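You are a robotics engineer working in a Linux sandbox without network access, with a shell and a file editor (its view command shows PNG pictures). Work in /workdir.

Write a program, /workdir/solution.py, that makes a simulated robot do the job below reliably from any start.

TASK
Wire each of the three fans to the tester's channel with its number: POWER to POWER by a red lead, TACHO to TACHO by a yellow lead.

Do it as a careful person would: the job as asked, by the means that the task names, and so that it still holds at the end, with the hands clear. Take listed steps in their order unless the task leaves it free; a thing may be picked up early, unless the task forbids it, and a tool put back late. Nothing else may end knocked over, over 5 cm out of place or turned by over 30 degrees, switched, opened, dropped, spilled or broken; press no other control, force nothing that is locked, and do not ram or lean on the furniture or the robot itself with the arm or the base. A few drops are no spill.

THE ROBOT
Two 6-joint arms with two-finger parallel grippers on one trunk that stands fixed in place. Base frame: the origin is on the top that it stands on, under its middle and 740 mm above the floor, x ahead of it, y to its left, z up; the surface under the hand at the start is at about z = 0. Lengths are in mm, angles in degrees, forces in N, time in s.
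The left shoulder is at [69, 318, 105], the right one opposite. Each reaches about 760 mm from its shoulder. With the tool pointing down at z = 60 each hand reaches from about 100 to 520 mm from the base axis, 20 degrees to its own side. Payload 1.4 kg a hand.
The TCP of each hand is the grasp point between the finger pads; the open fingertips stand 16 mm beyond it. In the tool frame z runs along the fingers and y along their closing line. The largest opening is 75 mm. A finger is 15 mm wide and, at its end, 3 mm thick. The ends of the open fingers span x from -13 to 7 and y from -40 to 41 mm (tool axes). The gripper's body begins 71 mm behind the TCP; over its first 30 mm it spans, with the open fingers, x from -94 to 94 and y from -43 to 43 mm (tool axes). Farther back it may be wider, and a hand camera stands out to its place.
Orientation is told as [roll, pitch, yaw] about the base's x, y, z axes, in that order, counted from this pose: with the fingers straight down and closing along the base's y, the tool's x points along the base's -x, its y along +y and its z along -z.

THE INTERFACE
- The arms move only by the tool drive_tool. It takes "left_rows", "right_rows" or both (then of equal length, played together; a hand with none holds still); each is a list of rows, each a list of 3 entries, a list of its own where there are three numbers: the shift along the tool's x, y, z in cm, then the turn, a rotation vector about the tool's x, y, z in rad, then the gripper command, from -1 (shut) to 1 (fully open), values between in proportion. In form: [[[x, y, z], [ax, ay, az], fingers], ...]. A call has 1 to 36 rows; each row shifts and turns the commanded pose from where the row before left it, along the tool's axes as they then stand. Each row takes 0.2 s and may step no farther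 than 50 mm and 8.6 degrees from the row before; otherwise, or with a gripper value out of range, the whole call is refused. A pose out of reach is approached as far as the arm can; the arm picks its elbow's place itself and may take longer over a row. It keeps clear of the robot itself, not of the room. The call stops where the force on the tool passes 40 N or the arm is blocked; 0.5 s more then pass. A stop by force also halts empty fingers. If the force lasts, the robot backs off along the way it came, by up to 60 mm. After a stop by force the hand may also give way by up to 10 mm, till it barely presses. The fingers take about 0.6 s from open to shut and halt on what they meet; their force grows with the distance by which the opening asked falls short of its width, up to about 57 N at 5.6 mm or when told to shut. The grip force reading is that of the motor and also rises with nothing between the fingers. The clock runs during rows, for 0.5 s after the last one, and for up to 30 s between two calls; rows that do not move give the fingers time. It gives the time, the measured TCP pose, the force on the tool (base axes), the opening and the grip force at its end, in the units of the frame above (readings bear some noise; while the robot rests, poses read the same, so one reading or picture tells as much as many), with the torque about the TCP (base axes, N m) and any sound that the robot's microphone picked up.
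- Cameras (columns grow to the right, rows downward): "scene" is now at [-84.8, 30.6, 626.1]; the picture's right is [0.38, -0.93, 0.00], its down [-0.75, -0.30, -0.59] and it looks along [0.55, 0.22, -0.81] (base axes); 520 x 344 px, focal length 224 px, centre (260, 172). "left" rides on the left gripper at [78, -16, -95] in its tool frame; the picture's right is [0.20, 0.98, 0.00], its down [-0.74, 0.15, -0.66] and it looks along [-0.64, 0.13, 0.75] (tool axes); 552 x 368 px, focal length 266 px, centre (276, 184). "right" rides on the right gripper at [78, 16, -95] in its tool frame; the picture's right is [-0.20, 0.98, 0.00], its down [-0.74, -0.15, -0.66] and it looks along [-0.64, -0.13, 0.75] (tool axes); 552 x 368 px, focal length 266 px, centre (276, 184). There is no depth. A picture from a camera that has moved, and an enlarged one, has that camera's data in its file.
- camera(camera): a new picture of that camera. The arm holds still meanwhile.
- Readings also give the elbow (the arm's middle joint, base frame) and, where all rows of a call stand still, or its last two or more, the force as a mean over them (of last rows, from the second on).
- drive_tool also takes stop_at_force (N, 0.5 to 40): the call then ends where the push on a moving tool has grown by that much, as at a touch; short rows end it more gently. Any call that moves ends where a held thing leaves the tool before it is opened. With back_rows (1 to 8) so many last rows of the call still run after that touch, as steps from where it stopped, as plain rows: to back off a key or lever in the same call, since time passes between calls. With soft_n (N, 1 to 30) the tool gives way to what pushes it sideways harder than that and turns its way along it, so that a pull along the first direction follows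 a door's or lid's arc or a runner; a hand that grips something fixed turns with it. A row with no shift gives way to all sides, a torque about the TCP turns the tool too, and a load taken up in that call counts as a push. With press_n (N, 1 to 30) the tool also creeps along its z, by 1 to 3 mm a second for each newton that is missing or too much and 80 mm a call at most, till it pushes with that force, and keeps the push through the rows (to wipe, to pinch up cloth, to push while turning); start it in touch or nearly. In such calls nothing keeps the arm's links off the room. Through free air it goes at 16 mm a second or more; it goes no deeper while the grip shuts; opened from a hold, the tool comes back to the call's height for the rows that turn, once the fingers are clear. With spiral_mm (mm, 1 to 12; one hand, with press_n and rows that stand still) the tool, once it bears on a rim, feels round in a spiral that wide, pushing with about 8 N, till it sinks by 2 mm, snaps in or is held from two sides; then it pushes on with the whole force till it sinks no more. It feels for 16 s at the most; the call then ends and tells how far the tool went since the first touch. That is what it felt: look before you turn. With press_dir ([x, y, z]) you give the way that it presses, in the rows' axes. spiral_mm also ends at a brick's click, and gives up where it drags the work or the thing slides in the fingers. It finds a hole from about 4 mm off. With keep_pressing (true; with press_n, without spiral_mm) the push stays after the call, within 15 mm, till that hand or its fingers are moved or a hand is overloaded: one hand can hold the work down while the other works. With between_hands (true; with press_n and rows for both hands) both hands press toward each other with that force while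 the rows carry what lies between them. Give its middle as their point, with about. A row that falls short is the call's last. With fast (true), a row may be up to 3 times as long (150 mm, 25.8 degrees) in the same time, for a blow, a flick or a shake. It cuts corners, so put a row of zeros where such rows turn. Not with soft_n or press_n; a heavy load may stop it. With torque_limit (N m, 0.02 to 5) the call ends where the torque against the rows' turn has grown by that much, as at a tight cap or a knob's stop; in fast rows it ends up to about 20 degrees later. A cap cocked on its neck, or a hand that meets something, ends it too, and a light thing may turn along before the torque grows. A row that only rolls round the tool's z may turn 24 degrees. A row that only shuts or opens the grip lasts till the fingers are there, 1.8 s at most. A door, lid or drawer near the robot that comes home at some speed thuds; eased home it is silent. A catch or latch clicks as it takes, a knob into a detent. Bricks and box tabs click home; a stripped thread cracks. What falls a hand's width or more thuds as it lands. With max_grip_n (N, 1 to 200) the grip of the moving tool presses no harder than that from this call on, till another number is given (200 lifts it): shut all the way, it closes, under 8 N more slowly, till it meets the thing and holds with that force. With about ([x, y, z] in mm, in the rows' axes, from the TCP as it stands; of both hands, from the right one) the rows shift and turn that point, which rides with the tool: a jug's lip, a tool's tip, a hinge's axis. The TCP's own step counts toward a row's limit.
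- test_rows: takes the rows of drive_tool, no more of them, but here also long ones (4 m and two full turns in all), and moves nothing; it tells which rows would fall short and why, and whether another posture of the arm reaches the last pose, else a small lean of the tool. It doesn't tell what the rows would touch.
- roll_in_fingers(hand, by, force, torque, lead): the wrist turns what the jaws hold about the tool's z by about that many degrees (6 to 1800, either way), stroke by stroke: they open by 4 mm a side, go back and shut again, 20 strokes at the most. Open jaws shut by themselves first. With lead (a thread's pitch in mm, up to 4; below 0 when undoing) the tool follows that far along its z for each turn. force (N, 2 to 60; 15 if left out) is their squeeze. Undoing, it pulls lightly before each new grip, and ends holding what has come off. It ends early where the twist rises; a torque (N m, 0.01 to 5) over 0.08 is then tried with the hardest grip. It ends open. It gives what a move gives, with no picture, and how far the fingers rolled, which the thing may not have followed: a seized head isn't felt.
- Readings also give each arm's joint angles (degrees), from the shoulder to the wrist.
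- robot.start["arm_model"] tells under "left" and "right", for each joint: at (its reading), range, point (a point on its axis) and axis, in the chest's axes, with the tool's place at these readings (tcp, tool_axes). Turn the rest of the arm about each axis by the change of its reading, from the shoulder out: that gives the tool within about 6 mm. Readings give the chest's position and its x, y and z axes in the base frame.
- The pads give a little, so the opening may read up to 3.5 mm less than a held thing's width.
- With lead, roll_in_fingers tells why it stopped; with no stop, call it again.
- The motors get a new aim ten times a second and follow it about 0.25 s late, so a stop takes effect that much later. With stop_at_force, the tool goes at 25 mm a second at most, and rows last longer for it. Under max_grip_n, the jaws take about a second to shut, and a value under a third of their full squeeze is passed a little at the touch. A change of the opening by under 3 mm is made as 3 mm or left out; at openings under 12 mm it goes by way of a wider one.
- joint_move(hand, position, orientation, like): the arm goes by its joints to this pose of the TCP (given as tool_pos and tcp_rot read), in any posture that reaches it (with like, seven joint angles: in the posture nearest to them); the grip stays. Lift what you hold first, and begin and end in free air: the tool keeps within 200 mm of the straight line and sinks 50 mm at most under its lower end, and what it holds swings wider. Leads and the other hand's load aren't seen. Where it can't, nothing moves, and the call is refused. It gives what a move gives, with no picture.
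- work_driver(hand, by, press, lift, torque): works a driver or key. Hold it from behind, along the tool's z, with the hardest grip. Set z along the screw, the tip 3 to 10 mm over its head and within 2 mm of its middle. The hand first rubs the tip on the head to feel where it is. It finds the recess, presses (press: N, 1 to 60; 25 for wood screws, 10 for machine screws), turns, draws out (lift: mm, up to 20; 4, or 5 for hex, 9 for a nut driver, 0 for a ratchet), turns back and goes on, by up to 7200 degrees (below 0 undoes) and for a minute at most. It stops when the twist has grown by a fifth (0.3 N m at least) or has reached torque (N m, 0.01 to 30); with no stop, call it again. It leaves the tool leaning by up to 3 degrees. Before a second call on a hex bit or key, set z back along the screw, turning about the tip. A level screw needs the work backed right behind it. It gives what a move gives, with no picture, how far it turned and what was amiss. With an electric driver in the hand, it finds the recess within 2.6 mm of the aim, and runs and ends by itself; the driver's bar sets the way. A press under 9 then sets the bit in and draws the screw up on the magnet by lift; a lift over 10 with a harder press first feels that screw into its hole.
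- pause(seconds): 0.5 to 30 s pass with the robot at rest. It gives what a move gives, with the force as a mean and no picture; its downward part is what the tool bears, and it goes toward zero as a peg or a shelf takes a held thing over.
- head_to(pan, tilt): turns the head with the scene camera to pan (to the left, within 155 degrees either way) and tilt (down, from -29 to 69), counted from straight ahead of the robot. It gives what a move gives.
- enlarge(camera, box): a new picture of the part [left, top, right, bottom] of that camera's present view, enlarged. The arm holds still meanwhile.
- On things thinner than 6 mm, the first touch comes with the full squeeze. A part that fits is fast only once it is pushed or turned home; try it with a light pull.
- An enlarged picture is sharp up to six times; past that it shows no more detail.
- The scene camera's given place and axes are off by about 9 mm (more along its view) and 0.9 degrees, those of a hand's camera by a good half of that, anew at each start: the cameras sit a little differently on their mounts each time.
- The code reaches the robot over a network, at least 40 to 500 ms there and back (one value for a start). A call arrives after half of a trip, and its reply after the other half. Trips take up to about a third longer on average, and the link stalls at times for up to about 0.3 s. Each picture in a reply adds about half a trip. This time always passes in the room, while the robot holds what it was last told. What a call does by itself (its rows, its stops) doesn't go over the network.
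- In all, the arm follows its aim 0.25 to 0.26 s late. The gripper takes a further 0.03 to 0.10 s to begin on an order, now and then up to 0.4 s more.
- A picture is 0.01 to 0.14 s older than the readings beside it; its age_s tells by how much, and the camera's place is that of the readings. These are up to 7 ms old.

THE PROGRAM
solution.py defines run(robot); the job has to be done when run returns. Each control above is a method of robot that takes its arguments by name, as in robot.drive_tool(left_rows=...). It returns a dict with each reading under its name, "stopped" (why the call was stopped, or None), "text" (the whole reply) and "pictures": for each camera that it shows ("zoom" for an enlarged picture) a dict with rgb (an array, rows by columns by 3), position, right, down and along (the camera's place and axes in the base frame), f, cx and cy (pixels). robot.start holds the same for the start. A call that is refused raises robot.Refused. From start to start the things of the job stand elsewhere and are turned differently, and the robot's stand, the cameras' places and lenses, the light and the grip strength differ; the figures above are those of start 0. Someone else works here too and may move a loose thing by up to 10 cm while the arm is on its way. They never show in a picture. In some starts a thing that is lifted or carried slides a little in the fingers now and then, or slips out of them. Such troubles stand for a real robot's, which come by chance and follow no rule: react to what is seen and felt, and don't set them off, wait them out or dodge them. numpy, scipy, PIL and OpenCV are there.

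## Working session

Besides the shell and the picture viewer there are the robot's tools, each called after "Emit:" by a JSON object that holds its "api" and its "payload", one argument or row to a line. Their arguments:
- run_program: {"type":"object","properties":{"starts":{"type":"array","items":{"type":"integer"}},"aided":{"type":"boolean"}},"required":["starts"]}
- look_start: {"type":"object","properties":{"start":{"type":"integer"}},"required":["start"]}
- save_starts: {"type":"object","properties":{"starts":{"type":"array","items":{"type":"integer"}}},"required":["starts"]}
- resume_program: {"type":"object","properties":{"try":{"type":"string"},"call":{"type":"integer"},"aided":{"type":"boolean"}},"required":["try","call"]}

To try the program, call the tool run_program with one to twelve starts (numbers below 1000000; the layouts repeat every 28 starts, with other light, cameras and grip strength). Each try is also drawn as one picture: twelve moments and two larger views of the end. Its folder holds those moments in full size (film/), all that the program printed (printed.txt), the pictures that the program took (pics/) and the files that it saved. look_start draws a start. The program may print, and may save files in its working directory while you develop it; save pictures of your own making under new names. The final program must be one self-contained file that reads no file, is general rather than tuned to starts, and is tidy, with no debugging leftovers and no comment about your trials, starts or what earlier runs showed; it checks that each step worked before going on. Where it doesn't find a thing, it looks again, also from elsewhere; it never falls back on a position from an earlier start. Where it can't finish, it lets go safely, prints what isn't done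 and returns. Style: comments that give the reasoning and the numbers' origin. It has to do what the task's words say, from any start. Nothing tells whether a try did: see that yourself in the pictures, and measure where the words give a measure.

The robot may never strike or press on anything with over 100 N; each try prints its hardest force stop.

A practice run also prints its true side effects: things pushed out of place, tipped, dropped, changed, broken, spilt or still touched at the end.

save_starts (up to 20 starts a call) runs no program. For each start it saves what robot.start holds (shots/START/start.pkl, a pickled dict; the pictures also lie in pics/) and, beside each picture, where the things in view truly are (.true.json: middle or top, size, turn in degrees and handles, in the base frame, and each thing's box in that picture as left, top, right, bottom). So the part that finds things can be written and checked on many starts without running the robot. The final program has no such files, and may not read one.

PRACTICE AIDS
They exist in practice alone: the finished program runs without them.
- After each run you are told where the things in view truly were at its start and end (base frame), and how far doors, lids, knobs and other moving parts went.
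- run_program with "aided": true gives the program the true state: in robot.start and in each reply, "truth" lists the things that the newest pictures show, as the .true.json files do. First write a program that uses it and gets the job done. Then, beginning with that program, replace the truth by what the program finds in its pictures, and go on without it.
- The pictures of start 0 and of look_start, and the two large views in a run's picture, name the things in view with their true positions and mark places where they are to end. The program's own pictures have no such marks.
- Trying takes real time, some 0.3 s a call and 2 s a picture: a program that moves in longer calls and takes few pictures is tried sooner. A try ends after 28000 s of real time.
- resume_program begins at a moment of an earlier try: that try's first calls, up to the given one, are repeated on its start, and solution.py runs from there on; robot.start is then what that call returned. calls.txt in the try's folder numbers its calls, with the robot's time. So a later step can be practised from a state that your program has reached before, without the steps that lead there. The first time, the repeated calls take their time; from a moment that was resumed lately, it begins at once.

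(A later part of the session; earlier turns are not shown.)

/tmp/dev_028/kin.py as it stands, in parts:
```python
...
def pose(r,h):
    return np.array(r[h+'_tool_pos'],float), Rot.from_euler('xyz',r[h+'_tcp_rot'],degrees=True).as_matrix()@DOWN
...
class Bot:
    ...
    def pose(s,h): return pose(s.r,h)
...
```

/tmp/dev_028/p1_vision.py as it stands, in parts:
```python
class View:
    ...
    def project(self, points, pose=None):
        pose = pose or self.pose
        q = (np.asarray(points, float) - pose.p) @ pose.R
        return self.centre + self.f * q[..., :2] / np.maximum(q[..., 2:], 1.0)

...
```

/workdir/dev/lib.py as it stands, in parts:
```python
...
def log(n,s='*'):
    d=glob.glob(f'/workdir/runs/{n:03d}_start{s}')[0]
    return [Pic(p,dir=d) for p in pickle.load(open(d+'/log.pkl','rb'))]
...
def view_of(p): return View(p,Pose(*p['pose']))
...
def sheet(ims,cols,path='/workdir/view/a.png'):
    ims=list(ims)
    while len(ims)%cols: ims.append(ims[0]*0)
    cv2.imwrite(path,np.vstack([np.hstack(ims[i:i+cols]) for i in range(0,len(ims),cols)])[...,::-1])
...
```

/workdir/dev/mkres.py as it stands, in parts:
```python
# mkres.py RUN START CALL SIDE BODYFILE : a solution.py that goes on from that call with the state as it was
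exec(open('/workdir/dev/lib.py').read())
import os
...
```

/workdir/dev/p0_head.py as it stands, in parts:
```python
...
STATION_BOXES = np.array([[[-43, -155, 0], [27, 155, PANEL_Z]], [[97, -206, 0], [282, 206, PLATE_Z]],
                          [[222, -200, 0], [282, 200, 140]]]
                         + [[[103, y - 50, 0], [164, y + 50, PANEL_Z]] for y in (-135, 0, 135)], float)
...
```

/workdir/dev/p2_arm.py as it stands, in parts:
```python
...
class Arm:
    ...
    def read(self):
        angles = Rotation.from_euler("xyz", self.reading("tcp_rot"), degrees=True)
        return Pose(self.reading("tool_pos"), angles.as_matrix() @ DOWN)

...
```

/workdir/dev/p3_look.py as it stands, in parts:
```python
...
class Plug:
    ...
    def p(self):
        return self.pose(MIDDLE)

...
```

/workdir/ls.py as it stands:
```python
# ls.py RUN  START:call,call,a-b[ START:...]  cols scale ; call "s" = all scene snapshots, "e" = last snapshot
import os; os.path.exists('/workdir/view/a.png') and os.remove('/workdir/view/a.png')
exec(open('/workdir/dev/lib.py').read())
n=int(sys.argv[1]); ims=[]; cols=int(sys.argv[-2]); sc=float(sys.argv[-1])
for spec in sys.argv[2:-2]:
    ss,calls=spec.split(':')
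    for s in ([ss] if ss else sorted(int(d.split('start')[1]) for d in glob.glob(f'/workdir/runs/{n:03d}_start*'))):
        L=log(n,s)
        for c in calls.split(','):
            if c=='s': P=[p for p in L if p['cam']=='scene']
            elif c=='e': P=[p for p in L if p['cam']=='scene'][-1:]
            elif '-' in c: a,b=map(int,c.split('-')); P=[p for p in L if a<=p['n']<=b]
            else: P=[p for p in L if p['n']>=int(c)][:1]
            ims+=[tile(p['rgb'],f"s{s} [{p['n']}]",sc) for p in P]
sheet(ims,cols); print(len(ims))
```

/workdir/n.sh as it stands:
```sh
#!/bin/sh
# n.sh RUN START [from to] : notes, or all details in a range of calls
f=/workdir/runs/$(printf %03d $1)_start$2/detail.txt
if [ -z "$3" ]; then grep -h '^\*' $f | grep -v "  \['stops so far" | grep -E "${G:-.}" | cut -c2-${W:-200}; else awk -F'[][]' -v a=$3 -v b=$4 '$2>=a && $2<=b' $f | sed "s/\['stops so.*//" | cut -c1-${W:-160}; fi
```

```bash
cd /workdir; sed -n 200,410p dev/p1_vision.py; cat > /tmp/ov.py <<'E'
exec(open('/workdir/dev/lib.py').read())
def boxes(im,v,sc):
    for b in STATION_BOXES[[0,3,4,5]]:
        c=np.array([[b[i,0],b[j,1],b[k,2]] for i in (0,1) for j in (0,1) for k in (0,1)])
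        for a in range(8):
            for e in (1,2,4):
                if not a&e:
                    P=np.linspace(c[a],c[a|e],30); P=P[(P-v.pose.p)@v.pose.R[:,2]>10]
                    if len(P)>1: cv2.polylines(im,[(v.project(P)*sc).astype('i4')],False,(255,0,255),1)
ims=[]
for s,c in ((25,301),(25,142),(25,340),(22,0)):
    if c==0:
        L=log(34,s); p=[p for p in L if p['f']<300 and p.get('held') and 'pose' in p and -150<p['pose'][0][1]<-100 and p['pose'][0][0]<10][0]
    else: p=next(p for p in log(34,s) if p['n']>=c and p['f']<300)
    v=view_of(p); im=cv2.resize(p['rgb'],None,fx=1.4,fy=1.4); boxes(im,v,1.4); cv2.putText(im,f"{s} {p['n']}",(3,14),0,.5,(255,255,255),1); ims.append(im); print(p['mount'][0],p['pose'][0],p['errors'].round(1))
sheet(ims,2)
E
python3 /tmp/ov.py
```

```text
        points, normals = (np.where(notch[:, None], relief[k], body[k]) for k in (1, 2))

        def misfit(d):
            return ((uv - view.project(guess.nudged(d)(points))) * normals).sum(1)

        d = improve(misfit, d, np.asarray(sigma, float), 3 * noise, max(tolerance, 1.5 * noise))
    return d, float(np.mean(np.abs(misfit(d)) < 2.5 * noise))


def silhouette(view, points, margin):
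    mask = np.zeros(view.light.shape, np.uint8)
    cv2.fillConvexPoly(mask, cv2.convexHull(view.project(points).round().astype(np.int32)), 1)
    return cv2.distanceTransform(1 - mask, cv2.DIST_L2, 3) <= margin


def refine_plug(view, colour, guess, sigma):
    px = view.scale(guess.p)
    disc = lambda mm: cv2.getStructuringElement(cv2.MORPH_ELLIPSE, (int(mm * px) | 1,) * 2)
    solid = cv2.morphologyEx(view.mask[colour].astype(np.uint8), cv2.MORPH_OPEN, disc(6))
    solid = cv2.dilate(solid, disc(4)) & view.mask[colour]
    d, quality = np.zeros(6), 0.0
    for margin in (7, 2):
        region = solid & silhouette(view, guess.nudged(d)(BODY_SHAPE), margin * px)
        if region.sum() < 0.3 * BODY_LENGTH * BODY_WIDTH * px ** 2:
            return guess, 0.0
        uv = outline(view, colour, region)
        if guess.inverse()(view.pose.p)[2] > 0 and len(uv):
            pin = np.vstack([SPOKES * 3.5, SPOKES * 3.5 + Z * PIN[colour]])
            uv = uv[sample(silhouette(view, guess.nudged(d)(pin), 0), uv) < 0.5]
        if len(uv) < 20:
            return guess, 0.0
        d, quality = fit_plug(view, uv, guess, sigma, d)
    return guess.nudged(d), quality


def hide_fingers(view, tool, opening, margin):
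    finger = np.array([[4, 0, 15.5], [4, 3.5, 15.5], [7, 0, 0], [7, 0, -40], [7, 13.5, -40], [-11, 3.5, 9], [-40, 13.5, -40]])
    for side in (-1, 1):
        view.hidden |= silhouette(view, tool((finger + Y * opening / 2) * [1, side, 1]), margin * view.scale(tool(FINGERTIP)))


def hide_other_colour(view, colour, px):
    other = view.mask["red" if colour == "yellow" else "yellow"].astype(np.uint8)
    kernel = np.ones((int(1.5 * px) | 1,) * 2, np.uint8)
    view.hidden |= cv2.dilate(cv2.erode(other, kernel), kernel, iterations=2) > 0


def held_plug(view, colour, guess, pitch_sigma):
    """view.pose in the tool frame"""
    centred = Pose(guess.p * [1, 0, 1], turn(Y * pitch_of(guess)))
    hold, quality = refine_plug(view, colour, centred, [6, 0.25, 6, 0.5, pitch_sigma, 0.5])
    return hold, quality * (abs(hold.p[1]) < 0.9)


def pitch_of(hold):
    return np.degrees(np.arctan2(hold.R[0, 2], hold.R[2, 2]))


def standing_proud(view, jack, yaw):
    """How far the plug stands out of the jack: inf if the jack is empty, None if the view doesn't tell."""
    place, colour, px = JACKS[jack], jack[2], view.scale(JACKS[jack])
    covered = lambda points: sample(view.mask[colour], view.project(place + points)).mean()
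    if covered(np.vstack([SPOKES * 3 + Z * z for z in (20, 26)])) < 0.25 and covered(SPOKES * 9) > 0.6:
        return np.inf
    view.hidden |= silhouette(view, place + SPOKES * DISC_RADIUS, px)
    hide_other_colour(view, colour, px)
    plug, quality = max((refine_plug(view, colour, Pose(place + z * Z, tool_axes(yaw)), [0.5, 0.5, 5, 1, 1, 10]) for z in (0, 6)),
                        key=lambda fit: fit[1])
    detail("proud", jack, round(plug.p[2] - PANEL_Z, 1), round(quality, 2))
    return plug.p[2] - PANEL_Z if quality > 0.7 else None


def mount_error(view, opening):
    """view.pose in the tool frame; the shift of the camera that puts the two fingertips where they are seen"""
    px = view.scale(FINGERTIP)
    colour = cv2.GaussianBlur(view.rgb, (0, 0), 0.3 * px)
    grey = np.ptp(colour, axis=2) < 0.25 * colour.max(2) + 5
    dark = view.light < 0.5 * view.mat_light + 45
    kernel = cv2.getStructuringElement(cv2.MORPH_ELLIPSE, (int(1.6 * px) | 1,) * 2)
    _, labels = cv2.connectedComponents(cv2.morphologyEx((grey & dark).astype(np.uint8), cv2.MORPH_OPEN, kernel))
    tips = FINGERTIP + np.outer([-1, 1], Y) * (opening / 2 + 1.5)
    seen = []
    for tip in tips:
        expected, shank = view.project(tip), view.project(tip + np.outer(np.linspace(25, 55, 10), [-0.2, 0, -1]))
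        columns, rows = np.clip(shank, 0, view.size - 1).astype(int).T
        label = np.bincount(labels[rows, columns], minlength=2)[1:].argmax() + 1
        points = np.argwhere(labels == label)[:, ::-1]
        points = points[np.linalg.norm(points - expected, axis=1) < 25 * px]
        if len(points) == 0:
            return None
        ahead = points @ unit(expected - shank[-1])
        seen.append(points[ahead > ahead.max() - 1.0 * px].mean(0))
    misfit = lambda d: (view.project(tips - d) - seen).ravel() / px
    d = np.zeros(3)
    for _ in range(4):
        d = improve(misfit, d, np.full(3, 10.0), 0.3, 100)
    return d if np.abs(misfit(d)).max() < 1.0 and np.abs(d).max() < 14 else None


def find_station(view):
    step, low = 3.0, np.array([-100.0, -750.0])
    scores = disc_scores(view, plane_grid(low, (800, 750), PANEL_Z, step), step)
    best = (0.0, None)
    for yaw in np.arange(-90, 90.1, 1.5):
        axes = turn(Z * yaw)
        total = sum(np.roll(scores[colour], -np.round((axes @ jack)[:2] / step).astype(int), (0, 1))
                    for (_, _, colour), jack in JACKS.items())
        if total.max() > best[0]:
            best = (total.max(), Pose(np.r_[low + step * np.array(np.unravel_index(total.argmax(), total.shape)), 0], axes))
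    return best


def lying(middle, direction, slope=0.0, roll=0.0):
    axes = turn(Z * direction) @ turn(Y * slope) @ np.array([Z, -Y, X]).T @ turn(Z * roll)
    return Pose(middle - axes @ MIDDLE, axes)


def _patch(along, across):
    return np.array([[0, b, a] for a in along for b in across], float)


PLUG_PATTERN = ((None, 1.0, _patch((-25, -20, -14, -8, -3), (-4, 0, 4))),
                (None, -0.4, _patch((-33.5, -35), (-1, 1))),
                ("dark", 0.4, _patch((-32, -34, -36), (-2, 0, 2))),
                (None, 0.2, _patch((-41, -43, -45), (0,))),
                (None, -0.4, _patch((7, 10, 13), (-3, 0, 3))),
                (None, -0.6, _patch((-22, -14, -6), (-15, 15))))


def likeness(view, colour, plug, shifts=np.zeros((1, 3))):
    return sum(weight * sample(view.mask[name or colour], view.project(shifts[:, None] + plug(points))).mean(1)
               for name, weight, points in PLUG_PATTERN)


def spot_plugs(view, colour, height):
    mask = view.mask[colour]
    depth = cv2.distanceTransform(mask.astype(np.uint8), cv2.DIST_L2, 3)
    uv = np.argwhere(depth > 1.2)[:, ::-1]
    uv = uv[unit(view.rays(uv))[:, 2] < -0.3]
    centres = view.on_plane(uv, height)
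    thickness = depth[uv[:, 1], uv[:, 0]] * ((centres - view.pose.p) @ view.pose.R[:, 2]) / view.f
    centres = centres[(thickness > 4) & (thickness < 16)]
    centres = centres[np.unique(np.round(centres / 1.5), axis=0, return_index=True)[1]][:20000]
    if len(centres) == 0:
        return []
    attitudes = [(direction, slope) for slope in (0, 40) for direction in range(0, 360, 10)]
    scores = np.zeros((len(centres), len(attitudes)))
    for k, (direction, slope) in enumerate(attitudes):
        scores[:, k] = likeness(view, colour, lying(0 * Z, direction, slope), centres) - slope / 200
    found = []
    while scores.max() > 0.85:
        i, k = np.unravel_index(scores.argmax(), scores.shape)
        plug = lying(centres[i], *attitudes[k])
        found.append((float(scores[i, k]), plug))
        taken = silhouette(view, plug(BODY_SHAPE), 3.5 * view.scale(centres[i]))
        scores[sample(taken, view.project(centres)) > 0.5] = 0
    return found


def support(point):
    """Height of the surface under a point."""
    under = np.all((STATION_BOXES[:, 0, :2] < point[:2]) & (point[:2] < STATION_BOXES[:, 1, :2]), 1)
    return STATION_BOXES[under, 1, 2].max(initial=0.0)


def fit_flat(view, colour, guess):
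    uv = view.project(guess(MIDDLE))
    for level in (PANEL_Z, PLATE_Z, 0.0):
        middle = view.on_plane(uv, level + BODY_WIDTH / 2)
        if support(middle) >= level:
            break
    return refine_plug(view, colour, lying(middle, heading(guess.R[:, 2])), [8, 8, 3, 2, 2, 15])


def fit_any_way(view, colour, guess):
    flat = fit_flat(view, colour, guess)
    if flat[1] > 0.85:
        return flat
    fits = [refine_plug(view, colour, lying(guess(MIDDLE), heading(guess.R[:, 2]), slope, roll), [15] * 3 + [20] * 3)
            for slope in (-20, 10, 45) for roll in (0, 30, 60)]
    fits = [(pose, quality - 0.08) for pose, quality in fits if pose(MIDDLE)[2] > support(pose(MIDDLE))]
    return max([flat] + fits, key=lambda fit: fit[1])


def right_way_round(view, colour, plug):
    """The body looks the same from both ends; the relief and the cord tell them apart. Returns the pose and its likeness."""
    options = []
    for axis in (plug.R[:, 2], -plug.R[:, 2]):
        across = unit(np.cross(axis, view.pose.p - plug.p))
        facing = Pose(plug(MIDDLE) + axis * BODY_LENGTH / 2, np.array([np.cross(across, axis), across, axis]).T)
        options.append(float(likeness(view, colour, facing)[0]))
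    return (plug if options[0] >= options[1] else plug @ Pose(2 * MIDDLE, turn(X * 180))), max(options)


def blank_jacks(view, seated):
    """Take the discs and the seated plugs out of the colour masks."""
    for jack, place in JACKS.items():
        if view.inside(view.project(place), -20 * view.scale(place)) and view.scale(place) < 50:
            shapes = [place + SPOKES * DISC_RADIUS]
            if jack in seated:
                shapes.append(np.vstack([place + SPOKES * 9 + Z * z for z in (0, BODY_LENGTH + 2)]))
            for shape in shapes:
                view.mask[jack[2]] &= ~silhouette(view, shape, 2 * view.scale(place))


def body_distance(q):
    half = np.array([BODY_WIDTH, BODY_WIDTH, BODY_LENGTH]) / 2
    return np.linalg.norm(np.maximum(np.abs(q + Z * half[2]) - half, 0), axis=-1)
[ 76.48787439 -15.84733603 -91.91510615] [ -77.40170526 -152.57386239  110.17103898] [-0.   0.2 -0.1 -1.4 -1.  -0.6  2.8 -5.2  0.3]
[ 76.48787439 -15.84733603 -91.91510615] [-64.67041028 123.86087266 110.4091705 ] [ 0.1 -0.5  0.5 -1.8 -0.6 -1.   1.  -5.5  0.2]
[ 76.48787439 -15.84733603 -91.91510615] [ -75.1100843  -151.41778226  146.79334113] [-0.1  0.3 -0.3 -1.2 -1.1 -0.8  2.4 -5.2  0.3]Traceback (most recent call last):
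  File "/tmp/ov.py", line 13, in <module>
    L=log(34,s); p=[p for p in L if p['f']<300 and p.get('held') and 'pose' in p and -150<p['pose'][0][1]<-100 and p['pose'][0][0]<10][0]
                   ~~~~~~~~~~~~~~~~~~~~~~~~~~~~~~~~~~~~~~~~~~~~~~~~~~~~~~~~~~~~~~~~~~~~~~~~~~~~~~~~~~~~~~~~~~~~~~~~~~~~~~~~~~~~~~~~~~~^^^
IndexError: list index out of range
```

View /workdir/view/a.png

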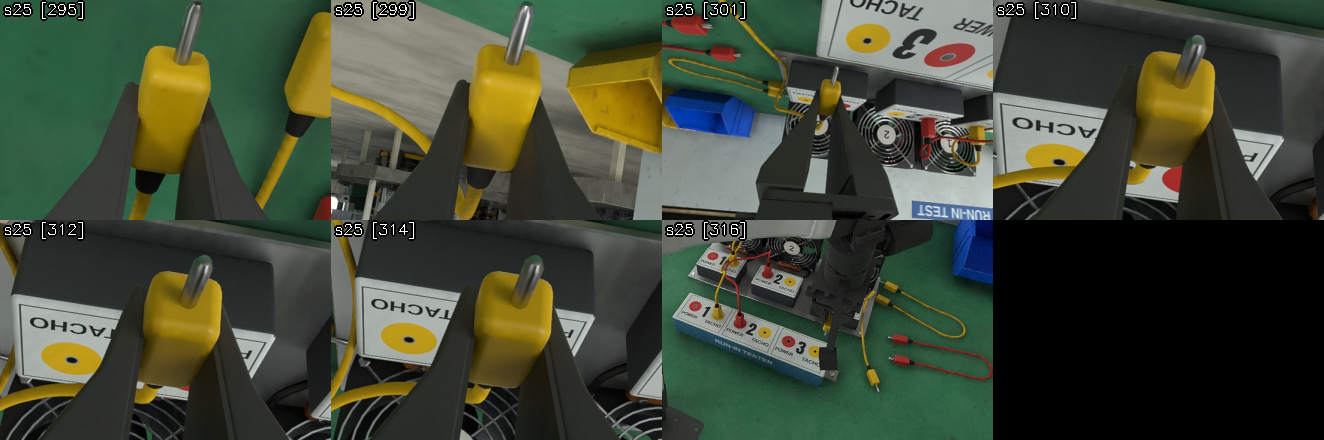

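```bash
cd /workdir; sed -i 's/for s,c in ((25,301),(25,142),(25,340),(22,0)):/for s,c in ((25,301),(25,142),(25,340),(25,872)):/' /tmp/ov.py; python3 /tmp/ov.py; for s in 21 22 26 27 4 12 18 23 5 16 20; do echo == $s; G='push' ./n.sh 34 $s | cut -c1-110; done
```

```text
[ 76.48787439 -15.84733603 -91.91510615] [ -77.40170526 -152.57386239  110.17103898] [-0.   0.2 -0.1 -1.4 -1.  -0.6  2.8 -5.2  0.3]
[ 76.48787439 -15.84733603 -91.91510615] [-64.67041028 123.86087266 110.4091705 ] [ 0.1 -0.5  0.5 -1.8 -0.6 -1.   1.  -5.5  0.2]
[ 76.48787439 -15.84733603 -91.91510615] [ -75.1100843  -151.41778226  146.79334113] [-0.1  0.3 -0.3 -1.2 -1.1 -0.8  2.4 -5.2  0.3]
[ 76.48787439 -15.84733603 -91.91510615] [ -74.13084304 -156.98258516  117.76735103] [-0.1 -0.3  0.5 -1.5 -0.9 -0.5  1.1 -3.4  0.2]
== 21
[46] push y 140.0 p0 71 tilt -8 [ 2.  3. -0.] [ 32. -14.  -8.] -> [-3.  0. 33.] 14
[98] push y 140.0 p0 91 tilt -10 [ 3. 16.  1.] [ 43. -10. -11.] -> [-3.  0. 28.] 28
[146] push y 140.0 p0 71 tilt -8 [ 2.  1. -0.] [ 24. -12.  -5.] -> [-4.  0. 34.] 14
[205] push y 140.0 p0 70 tilt -7 [ 2.  1. -0.] [ 31. -15.  -7.] -> [-4.  0. 32.] 22
[326] push y 140.0 p0 70 tilt -7 [ 2.  3. -0.] [ 35. -17.  -8.] -> [-3.  0. 32.] 21
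[373] push y 140.0 p0 90 tilt -10 [3. 3. 2.] [ 37.  -6. -10.] -> [-3.  0. 32.] 28
[422] push y -140.0 p0 71 tilt -8 [ 3.  3. -0.] [16. -8. -4.] -> [-3.  0. 33.] 16
[479] push y -140.0 p0 72 tilt -8 [ 3.  2. -0.] [ 25. -17.  -6.] -> [-3.  0. 32.] 10
[524] push y -140.0 p0 80 tilt -10 [ 2.  3. -0.] [ 22. -11.  -5.] -> [-4.  0. 37.] 12
[573] push y -140.0 p0 89 tilt -10 [ 3. -0. -0.] [ 32. -21.  -7.] -> [-3. -0. 27.] 30
[649] push y -140.0 p0 81 tilt -10 [ 2.  2. -0.] [ 18. -11.  -4.] -> [-4.  0. 31.] 16
[702] push y -140.0 p0 91 tilt -10 [2. 3. 0.] [ 32. -47.  -4.] -> [-6. -0. 30.] 32
== 22
[46] push y 140.0 p0 62 tilt -4 [ 1.  3. -0.] [ 38. -14.  -9.] -> [-2.  0. 31.] 22
[100] push y 140.0 p0 85 tilt -10 [ 2. 18.  1.] [ 46. -12. -12.] -> [-2.  0. 26.] 25
[146] push y 140.0 p0 72 tilt -8 [2. 3. 1.] [26. -5. -6.] -> [-3.  0. 31.] 18
[197] push y 140.0 p0 91 tilt -10 [ 1.  4. -0.] [ 37. -19.  -8.] -> [-5.  0. 31.] 24
[279] push y 140.0 p0 59 tilt -4 [1. 4. 0.] [ 33. -15.  -8.] -> [-2. -0. 32.] 29
[330] push y 140.0 p0 90 tilt -10 [ 2.  5. -0.] [ 42. -20. -10.] -> [-3.  0. 29.] 26
[381] push y -140.0 p0 91 tilt -10 [ 3.  3. -0.] [ 17. -11.  -4.] -> [-4. -0. 33.] 12
[428] push y -140.0 p0 69 tilt -7 [ 2.  1. -0.] [ 28. -10.  -6.] -> [-1.  0. 24.] 13
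[474] push y -140.0 p0 100 tilt -10 [ 2. -0.  0.] [ 25. -14.  -6.] -> [-3. -0. 31.] 22
[527] push y -140.0 p0 92 tilt -10 [ 3.  3. -1.] [ 34. -21.  -7.] -> [-3. -0. 26.] 32
[603] push y -140.0 p0 81 tilt -10 [1. 3. 0.] [25. -7. -6.] -> [-2. -0. 28.] 23
[644] push y -140.0 p0 80 tilt -10 [2. 3. 0.] [16. -1. -4.] -> [-3.  0. 29.] 16
== 26
[44] push y 140.0 p0 76 tilt -10 [2. 4. 1.] [21. -3. -6.] -> [-4.  0. 33.] 11
[94] push y 140.0 p0 84 tilt -10 [2. 3. 1.] [29. -6. -7.] -> [-3.  0. 31.] 16
[143] push y 140.0 p0 70 tilt -7 [ 1.  3. -0.] [ 25. -11.  -5.] -> [-3.  0. 31.] 18
[193] push y 140.0 p0 91 tilt -10 [2. 3. 1.] [27. -5. -7.] -> [-4. -0. 28.] 23
[335] push y -140.0 p0 81 tilt -10 [2. 4. 1.] [15. -3. -3.] -> [-4.  0. 32.] 15
[395] push y -140.0 p0 76 tilt -9 [2. 4. 0.] [16. -7. -4.] -> [-3.  0. 25.] 16
[439] push y -140.0 p0 103 tilt -10 [ 2.  4. -0.] [16. -5. -4.] -> [-4. -0. 37.] 22
[489] push y -140.0 p0 90 tilt -10 [2. 2. 0.] [ 22. -13.  -5.] -> [-4. -0. 28.] 27
[566] push y -140.0 p0 80 tilt -10 [2. 4. 0.] [14. -6. -4.] -> [-4. -0. 30.] 19
[610] push y -140.0 p0 83 tilt -10 [2. 2. 1.] [12. -1. -4.] -> [-3.  0. 28.] 15
[706] push y 140.0 p0 71 tilt -7 [1. 2. 0.] [ 25. -11.  -6.] -> [-3.  0. 31.] 22
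[752] push y 140.0 p0 91 tilt -10 [ 1. -1.  0.] [ 31. -14.  -7.] -> [-4.  0. 33.] 26
== 27
[55] push y 140.0 p0 79 tilt -10 [ 2.  3. -0.] [ 27. -13.  -6.] -> [-4.  0. 32.] 16
[114] push y 140.0 p0 91 tilt -10 [ 2.  4. -0.] [ 37. -14.  -9.] -> [-3. -0. 27.] 25
[160] push y 140.0 p0 62 tilt -4 [1. 4. 0.] [23. -8. -5.] -> [-2.  0. 32.] 17
[208] push y 140.0 p0 90 tilt -10 [1. 3. 0.] [ 29. -14.  -7.] -> [-5.  0. 30.] 21
[257] push y 140.0 p0 62 tilt -4 [1. 3. 0.] [ 29. -14.  -6.] -> [-2.  0. 31.] 24
[314] push y 140.0 p0 91 tilt -10 [ 2.  2. -0.] [ 40. -17.  -9.] -> [-4.  0. 29.] 29
[362] push y -140.0 p0 80 tilt -10 [ 2.  2. -0.] [17. -8. -4.] -> [-4.  0. 32.] 14
[417] push y -140.0 p0 70 tilt -7 [ 3.  2. -0.] [ 21. -30.  -1.] -> [-2.  0. 24.] 15
[462] push y -140.0 p0 103 tilt -10 [ 2.  3. -0.] [19. -9. -4.] -> [-3.  0. 31.] 22
[513] push y -140.0 p0 92 tilt -10 [ 2.  4. -0.] [ 22. -12.  -4.] -> [-3.  0. 28.] 28
[591] push y -140.0 p0 78 tilt -10 [3. 4. 0.] [15. -2. -4.] -> [-4.  0. 30.] 19
[647] push y -140.0 p0 94 tilt -10 [2. 3. 1.] [16.  2. -4.] -> [-6.  0. 32.] 27
== 4
[47] push y 140.0 p0 62 tilt -4 [ 2.  2. -0.] [ 29. -10.  -7.] -> [-2.  0. 31.] 17
[105] push y 140.0 p0 69 tilt -7 [ 1. 14.  1.] [ 49.  -3. -12.] -> [ 0.  0. 23.] 24
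[158] push y 140.0 p0 83 tilt -10 [2. 4. 1.] [24. -5. -6.] -> [-4.  0. 32.] 17
[219] push y 140.0 p0 90 tilt -10 [3. 3. 0.] [ 38. -15. -10.] -> [-5.  0. 29.] 23
[269] push y 140.0 p0 60 tilt -4 [ 2.  1. -0.] [ 33. -12.  -8.] -> [-1.  0. 28.] 27
[330] push y 140.0 p0 61 tilt -4 [ 2.  3. -0.] [ 34. -13.  -8.] -> [-2.  0. 29.] 22
[379] push y -140.0 p0 83 tilt -10 [1. 4. 0.] [17. -8. -4.] -> [-2.  0. 33.] 12
[428] push y -140.0 p0 84 tilt -10 [ 2.  2. -0.] [ 25. -11.  -6.] -> [-2.  0. 25.] 10
[479] push y -140.0 p0 82 tilt -10 [ 2.  4. -0.] [ 24. -14.  -6.] -> [-4.  0. 33.] 14
[524] push y -140.0 p0 91 tilt -10 [ 3. -1. -0.] [ 29. -16.  -7.] -> [-3.  0. 27.] 30
[573] push y -140.0 p0 100 tilt -10 [ 2.  4. -0.] [ 17. -12.  -3.] -> [-5.  0. 34.] 19
[616] push y -140.0 p0 90 tilt -10 [ 3.  3. -0.] [ 21. -11.  -5.] -> [-4.  0. 30.] 19
== 12
[47] push y 140.0 p0 62 tilt -4 [1. 3. 0.] [ 32. -11.  -8.] -> [-2.  0. 32.] 19
[100] push y 140.0 p0 62 tilt -4 [0. 8. 2.] [ 44.  -4. -11.] -> [ 1.  0. 24.] 26
[143] push y 140.0 p0 62 tilt -4 [1. 3. 1.] [18. -3. -4.] -> [-2.  0. 31.] 20
[196] push y 140.0 p0 92 tilt -10 [2. 3. 1.] [30. -5. -7.] -> [-5.  0. 30.] 26
[246] push y 140.0 p0 60 tilt -4 [ 1.  3. -0.] [ 33. -15.  -7.] -> [-2.  0. 31.] 26
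[294] push y 140.0 p0 91 tilt -10 [ 2.  3. -0.] [ 43. -20. -10.] -> [-4. -0. 27.] 35
[344] push y -140.0 p0 90 tilt -10 [ 2.  4. -0.] [16. -3. -4.] -> [-4.  0. 33.] 15
[401] push y -140.0 p0 85 tilt -10 [ 2.  3. -1.] [ 20. -11.  -4.] -> [-3.  0. 27.] 16
[447] push y -140.0 p0 81 tilt -10 [ 2.  4. -0.] [ 25. -10.  -6.] -> [-4.  0. 34.] 14
[492] push y -140.0 p0 91 tilt -10 [ 2.  3. -0.] [ 28. -18.  -6.] -> [-4.  0. 29.] 30
[569] push y -140.0 p0 73 tilt -9 [ 2.  4. -0.] [18. -7. -4.] -> [-3.  0. 28.] 14
[619] push y -140.0 p0 81 tilt -10 [ 2.  4. -0.] [ 21. -41.  -2.] -> [-4.  0. 29.] 18
== 18
[48] push y 140.0 p0 65 tilt -5 [1. 1. 0.] [ 35. -15.  -8.] -> [-3.  0. 31.] 17
[104] push y 140.0 p0 85 tilt -10 [ 2.  3. -0.] [ 42. -20. -10.] -> [-3.  0. 26.] 23
[150] push y 140.0 p0 82 tilt -10 [2. 2. 2.] [27. -6. -7.] -> [-4.  0. 32.] 18
[199] push y 140.0 p0 91 tilt -10 [1. 4. 0.] [ 33. -13.  -8.] -> [-5.  0. 30.] 22
[248] push y 140.0 p0 60 tilt -4 [2. 1. 0.] [ 36. -18.  -7.] -> [-2.  0. 31.] 24
[306] push y 140.0 p0 91 tilt -10 [2. 4. 2.] [36. -6. -9.] -> [-4.  0. 32.] 30
[357] push y -140.0 p0 82 tilt -10 [ 2.  4. -0.] [18. -8. -4.] -> [-4. -0. 32.] 14
[418] push y -140.0 p0 61 tilt -4 [ 2.  3. -0.] [ 28. -30.  -4.] -> [-2.  0. 24.] 16
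[467] push y -140.0 p0 102 tilt -10 [ 2.  3. -0.] [ 24. -10.  -6.] -> [-4.  0. 33.] 17
[518] push y -140.0 p0 91 tilt -10 [ 2. -0.  0.] [ 29. -19.  -6.] -> [-4.  0. 31.] 25
[596] push y -140.0 p0 83 tilt -10 [2. 3. 1.] [15. -2. -4.] -> [-4.  0. 30.] 16
[654] push y -140.0 p0 91 tilt -10 [ 2.  1. -0.] [ 31. -52.  -3.] -> [-7.  0. 25.] 35
== 23
[47] push y 140.0 p0 83 tilt -10 [ 2.  2. -0.] [ 23. -11.  -5.] -> [-4. -0. 34.] 15
[106] push y 140.0 p0 69 tilt -7 [ 2.  1. -0.] [ 34. -13.  -8.] -> [-1.  0. 24.] 26
[156] push y 140.0 p0 80 tilt -10 [ 1.  3. -0.] [19. -7. -4.] -> [-4. -0. 32.] 15
[203] push y 140.0 p0 90 tilt -10 [ 2.  4. -0.] [ 24. -14.  -6.] -> [-5.  0. 28.] 22
[250] push y 140.0 p0 68 tilt -6 [ 2.  3. -0.] [ 27. -13.  -6.] -> [-2.  0. 31.] 18
[296] push y 140.0 p0 99 tilt -10 [ 2.  1. -0.] [ 31. -18.  -7.] -> [-4. -0. 31.] 29
[349] push y -140.0 p0 81 tilt -10 [ 1.  2. -0.] [ 22. -14.  -4.] -> [-4. -0. 34.] 11
[411] push y -140.0 p0 57 tilt -4 [ 2.  3. -0.] [ 41. -21.  -9.] -> [-2. -0. 26.] 9
[458] push y -140.0 p0 79 tilt -10 [ 2. -1. -0.] [ 22. -11.  -5.] -> [-3. -0. 32.] 20
[511] push y -140.0 p0 91 tilt -10 [ 2.  3. -0.] [ 28. -15.  -6.] -> [-3. -0. 28.] 27
[560] push y -140.0 p0 76 tilt -10 [ 1.  3. -0.] [ 24. -13.  -5.] -> [-4. -0. 32.] 16
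[616] push y -140.0 p0 91 tilt -10 [ 2. -1.  0.] [ 26. -35.  -3.] -> [-5. -0. 30.] 25
== 5
[45] push y 140.0 p0 84 tilt -10 [ 2.  3. -0.] [ 27. -13.  -7.] -> [-4. -0. 31.] 20
[99] push y 140.0 p0 77 tilt -10 [ 2.  1. -0.] [ 35. -17.  -9.] -> [-3.  0. 24.] 27
[158] push y 140.0 p0 62 tilt -4 [ 2.  4. -0.] [22. -6. -5.] -> [-2. -0. 31.] 21
[206] push y 140.0 p0 81 tilt -10 [ 2.  4. -0.] [ 26. -12.  -6.] -> [-4. -0. 32.] 16
[250] push y 140.0 p0 93 tilt -10 [ 2.  4. -0.] [20. -9. -5.] -> [-4. -0. 36.] 18
[302] push y 140.0 p0 92 tilt -10 [ 2.  3. -0.] [ 32. -15.  -8.] -> [-4.  0. 28.] 29
[354] push y -140.0 p0 71 tilt -7 [ 2.  1. -0.] [ 21. -10.  -4.] -> [-3. -0. 32.] 16
[413] push y -140.0 p0 77 tilt -10 [ 2.  3. -0.] [ 27. -14.  -6.] -> [-3. -0. 28.] 9
[462] push y -140.0 p0 60 tilt -4 [ 2.  3. -0.] [ 31. -14.  -6.] -> [-2. -0. 29.] 23
[509] push y -140.0 p0 82 tilt -10 [ 2.  3. -0.] [ 32. -16.  -8.] -> [-3. -0. 28.] 26
[572] push y -140.0 p0 89 tilt -10 [3. 3. 0.] [18. -9. -5.] -> [-4. -0. 29.] 18
[617] push y -140.0 p0 81 tilt -10 [ 3.  2. -0.] [ 19. -11.  -5.] -> [-4. -0. 30.] 19
== 16
[44] push y 140.0 p0 80 tilt -10 [ 1.  3. -0.] [ 24. -11.  -6.] -> [-4.  0. 32.] 19
[99] push y 140.0 p0 77 tilt -10 [ 2. -2.  0.] [ 27. -12.  -6.] -> [-3.  0. 27.] 23
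[144] push y 140.0 p0 90 tilt -10 [ 2.  2. -0.] [ 21. -11.  -4.] -> [-4.  0. 32.] 16
[196] push y 140.0 p0 91 tilt -10 [ 1.  3. -0.] [ 25. -12.  -6.] -> [-5.  0. 29.] 23
[244] push y 140.0 p0 96 tilt -10 [ 2. -0.  0.] [ 26. -16.  -6.] -> [-4. -0. 31.] 20
[297] push y 140.0 p0 81 tilt -10 [2. 0. 0.] [ 29. -15.  -6.] -> [-4. -0. 29.] 28
[345] push y -140.0 p0 71 tilt -7 [1. 4. 0.] [17. -7. -4.] -> [-3. -0. 30.] 17
[568] push y -140.0 p0 65 tilt -5 [2. 3. 0.] [ 22. -14.  -3.] -> [-1.  1. 37.] 19
[628] push y -140.0 p0 58 tilt -4 [1. 3. 1.] [ 25. -10.  -5.] -> [-3.  0. 29.] 28
[776] push y -140.0 p0 80 tilt -10 [ 2.  3. -0.] [ 24. -11.  -5.] -> [-3. -0. 30.] 21
[824] push y -140.0 p0 92 tilt -10 [ 2. -1.  0.] [ 28. -14.  -6.] -> [-4.  0. 28.] 27
[872] push y -140.0 p0 57 tilt -4 [-0.  1.  1.] [15. -3. -3.] -> [-1.  0. 33.] 20
[922] push y -140.0 p0 100 tilt -10 [ 2.  3. -0.] [ 25. -13.  -6.] -> [-5. -0. 31.] 24
[1105] push y -50.0 p0 85 tilt -10 [ 1. -0.  0.] [ 25. -11.  -6.] -> [-5.  0. 24.] 26
== 20
[44] push y 140.0 p0 81 tilt -10 [ 2.  2. -0.] [ 21. -11.  -5.] -> [-4.  0. 34.] 9
[96] push y 140.0 p0 97 tilt -10 [3. 0. 0.] [ 34. -18.  -8.] -> [-4.  0. 25.] 34
[141] push y 140.0 p0 61 tilt -4 [2. 4. 0.] [14. -4. -4.] -> [-2. -0. 32.] 20
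[189] push y 140.0 p0 92 tilt -10 [ 2.  2. -0.] [ 23. -14.  -5.] -> [-5.  0. 29.] 23
[239] push y 140.0 p0 101 tilt -10 [ 2.  4. -0.] [ 26. -16.  -6.] -> [-3.  0. 28.] 27
[286] push y 140.0 p0 81 tilt -10 [ 3. -1. -0.] [ 30. -16.  -7.] -> [-4. -0. 30.] 27
[336] push y -140.0 p0 71 tilt -8 [ 2.  3. -0.] [16. -9. -4.] -> [-4. -0. 32.] 13
[391] push y -140.0 p0 79 tilt -10 [ 2.  1. -0.] [ 23. -13.  -5.] -> [-5.  0. 26.] 23
[437] push y -140.0 p0 58 tilt -4 [2. 3. 1.] [22. -4. -5.] -> [-1.  0. 26.] 27
[531] push y -140.0 p0 70 tilt -7 [ 3.  3. -0.] [ 28. -12.  -7.] -> [-3. -0. 30.] 31
[577] push y -140.0 p0 101 tilt -10 [2. 3. 0.] [16. -9. -4.] -> [-4. -0. 33.] 16
[622] push y -140.0 p0 101 tilt -10 [ 2.  1. -0.] [ 26. -14.  -6.] -> [-6.  0. 29.] 28
```

View /workdir/view/a.png

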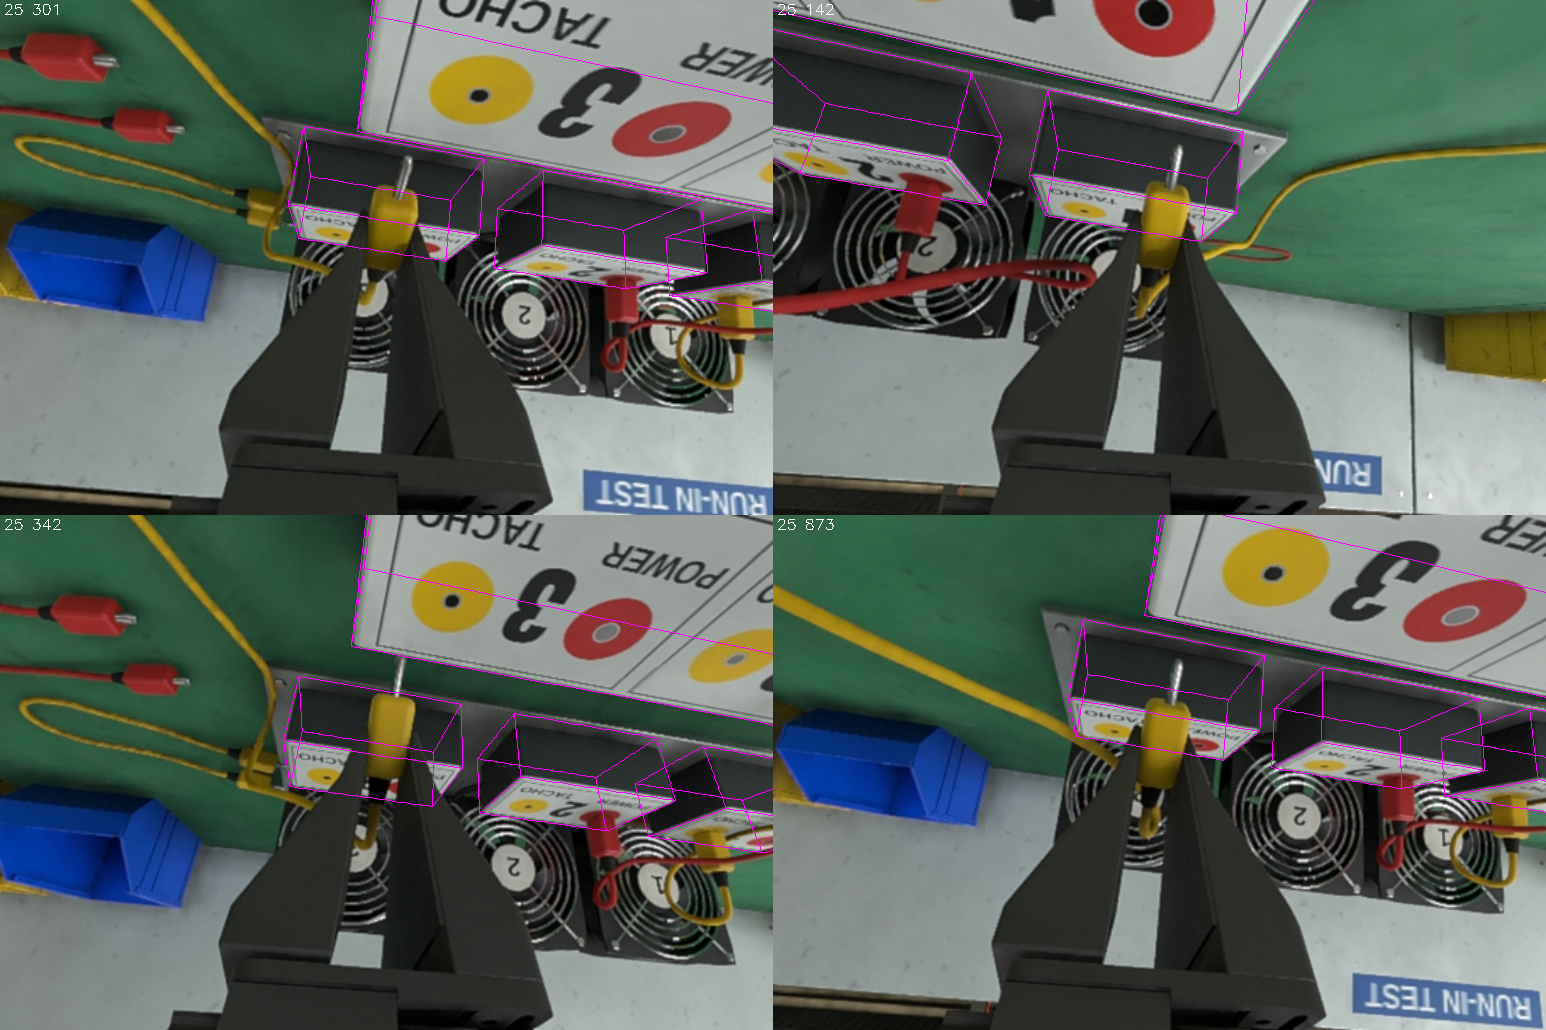

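```bash
cd /workdir; W=200 ./n.sh 34 25 990 1012; sed -n '995,1026p' runs/034_start25/calls.txt | cut -c1-200; python3 ls.py 34 25:1000-1025 4 0.6
```

```text
[990] drive l t2398.4 [ 128. -160.   76.] yaw 0 tilt 19 F[-0.9, 1.0, -1.8] w12.9 {'press_n': 25, 'spiral_mm': 4} stopped in row 10 (left hand): it sank and bears again, or is held from two sides; the 
[991] orient 136
*[991] insert ('fan', 3, 'yellow') yaw 0 tip [ 0.6  1.  -1.3] 0.2 0 -> [  0.9   0.3 -10.5] False
[992] drive l t2405.6 [ 131. -159.   66.] yaw -1 tilt 22 F[-8.1, 4.3, 25.5] w12.9 {'press_n': 25}  ['heard=snap']
[993] drive l t2407.9 [ 132. -159.   71.] yaw -1 tilt 21 F[-6.4, 4.4, 12.0] w12.9 {'press_n': 1}  
[994] orient 121
*[994] rocked True
[995] drive l t2409.7 [ 130. -160.   63.] yaw -1 tilt 20 F[-1.1, 0.9, 11.6] w26.1   
[996] drive l t2413.3 [  90. -161.  103.] yaw -0 tilt 18 F[1.3, 0.7, -0.4] w26.1   
[997] drive l t2419.4 [  92. -141.  175.] yaw 73 tilt -37 F[1.6, -0.7, 0.5] w75.0   
[998] orient 195
[999] doubt 0.61 y(56,-196,80)@43/s-48r25q56
*[999] survey 1 [y(54,-172,9)@112q100, y(18,-252,9)@-175q85]
[1000] drive l t2428.4 [  22. -257.   34.] yaw 7 tilt -3 F[-0.4, 0.7, 0.5] w39.9   
[1001] relocate y(14,-255,9)@-176q93
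*[1001] grasp y(14,-255,9)@-176q93 yaw 4 tilt/lean [ 0. -1.] cost 31
[1002] drive l t2430.7 [  16. -254.   34.] yaw 4 tilt 0 F[2.2, -2.6, 1.0] w39.9   
[1003] relocate y(13,-254,9)@-176q93
[1004] drive l t2432.8 [  16. -253.   36.] yaw 4 tilt 0 F[0.9, -1.2, 0.8] w30.0   
[1005] drive l t2434.3 [  16. -253.   35.] yaw 4 tilt 0 F[1.8, -2.4, 0.7] w30.0   
[1006] drive l t2436.5 [  15. -255.   22.] yaw 4 tilt 1 F[1.9, -1.8, 3.7] w30.0   
[1006] descended [ 1.   0.7 -6.2  0.8  0.5  0.1]
[1007] drive l t2442.3 [  14. -253.   22.] yaw 4 tilt 1 F[1.5, -0.1, 2.7] w15.6 {'max_grip_n': 20}  
[1008] drive l t2444.2 [  15. -254.   30.] yaw 4 tilt 0 F[-1.0, 2.6, -1.8] w15.3   
[1009] drive l t2446.2 [  17. -256.   58.] yaw 4 tilt 0 F[-1.0, 1.3, -1.3] w15.3   
[1010] hold [14.  -0.6 21.6] 65 0.4
[1011] drive l t2451.2 [  54. -233.   43.] yaw 1 tilt 33 F[-0.5, -1.3, -0.5] w15.3   
[1012] drive l t2454.0 [  55. -148.   48.] yaw 1 tilt 34 F[1.0, -2.5, -0.9] w15.6   
995 2409.7 s drive_tool
996 2413.3 s drive_tool
997 2419.4 s drive_tool
998 2419.7 s camera
999 2420.6 s enlarge
1000 2428.4 s drive_tool
1001 2428.7 s enlarge
1002 2430.7 s drive_tool
1003 2431.1 s enlarge
1004 2432.8 s drive_tool
1005 2434.3 s drive_tool
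1006 2436.5 s drive_tool
1007 2442.3 s drive_tool
1008 2444.2 s drive_tool
1009 2446.2 s drive_tool
1010 2446.6 s enlarge
1011 2451.2 s drive_tool
1012 2454.0 s drive_tool
1013 2454.3 s camera
1014 2456.2 s drive_tool
1015 2457.3 s drive_tool
1016 2460.7 s drive_tool
1017 2463.8 s drive_tool
1018 2467.0 s drive_tool
1019 2468.6 s drive_tool
1020 2473.2 s drive_tool
1021 2473.6 s enlarge
1022 2474.8 s drive_tool
1023 2476.8 s drive_tool
1024 2484.2 s drive_tool
1025 2485.4 s drive_tool
1026 2490.7 s drive_tool
5
```

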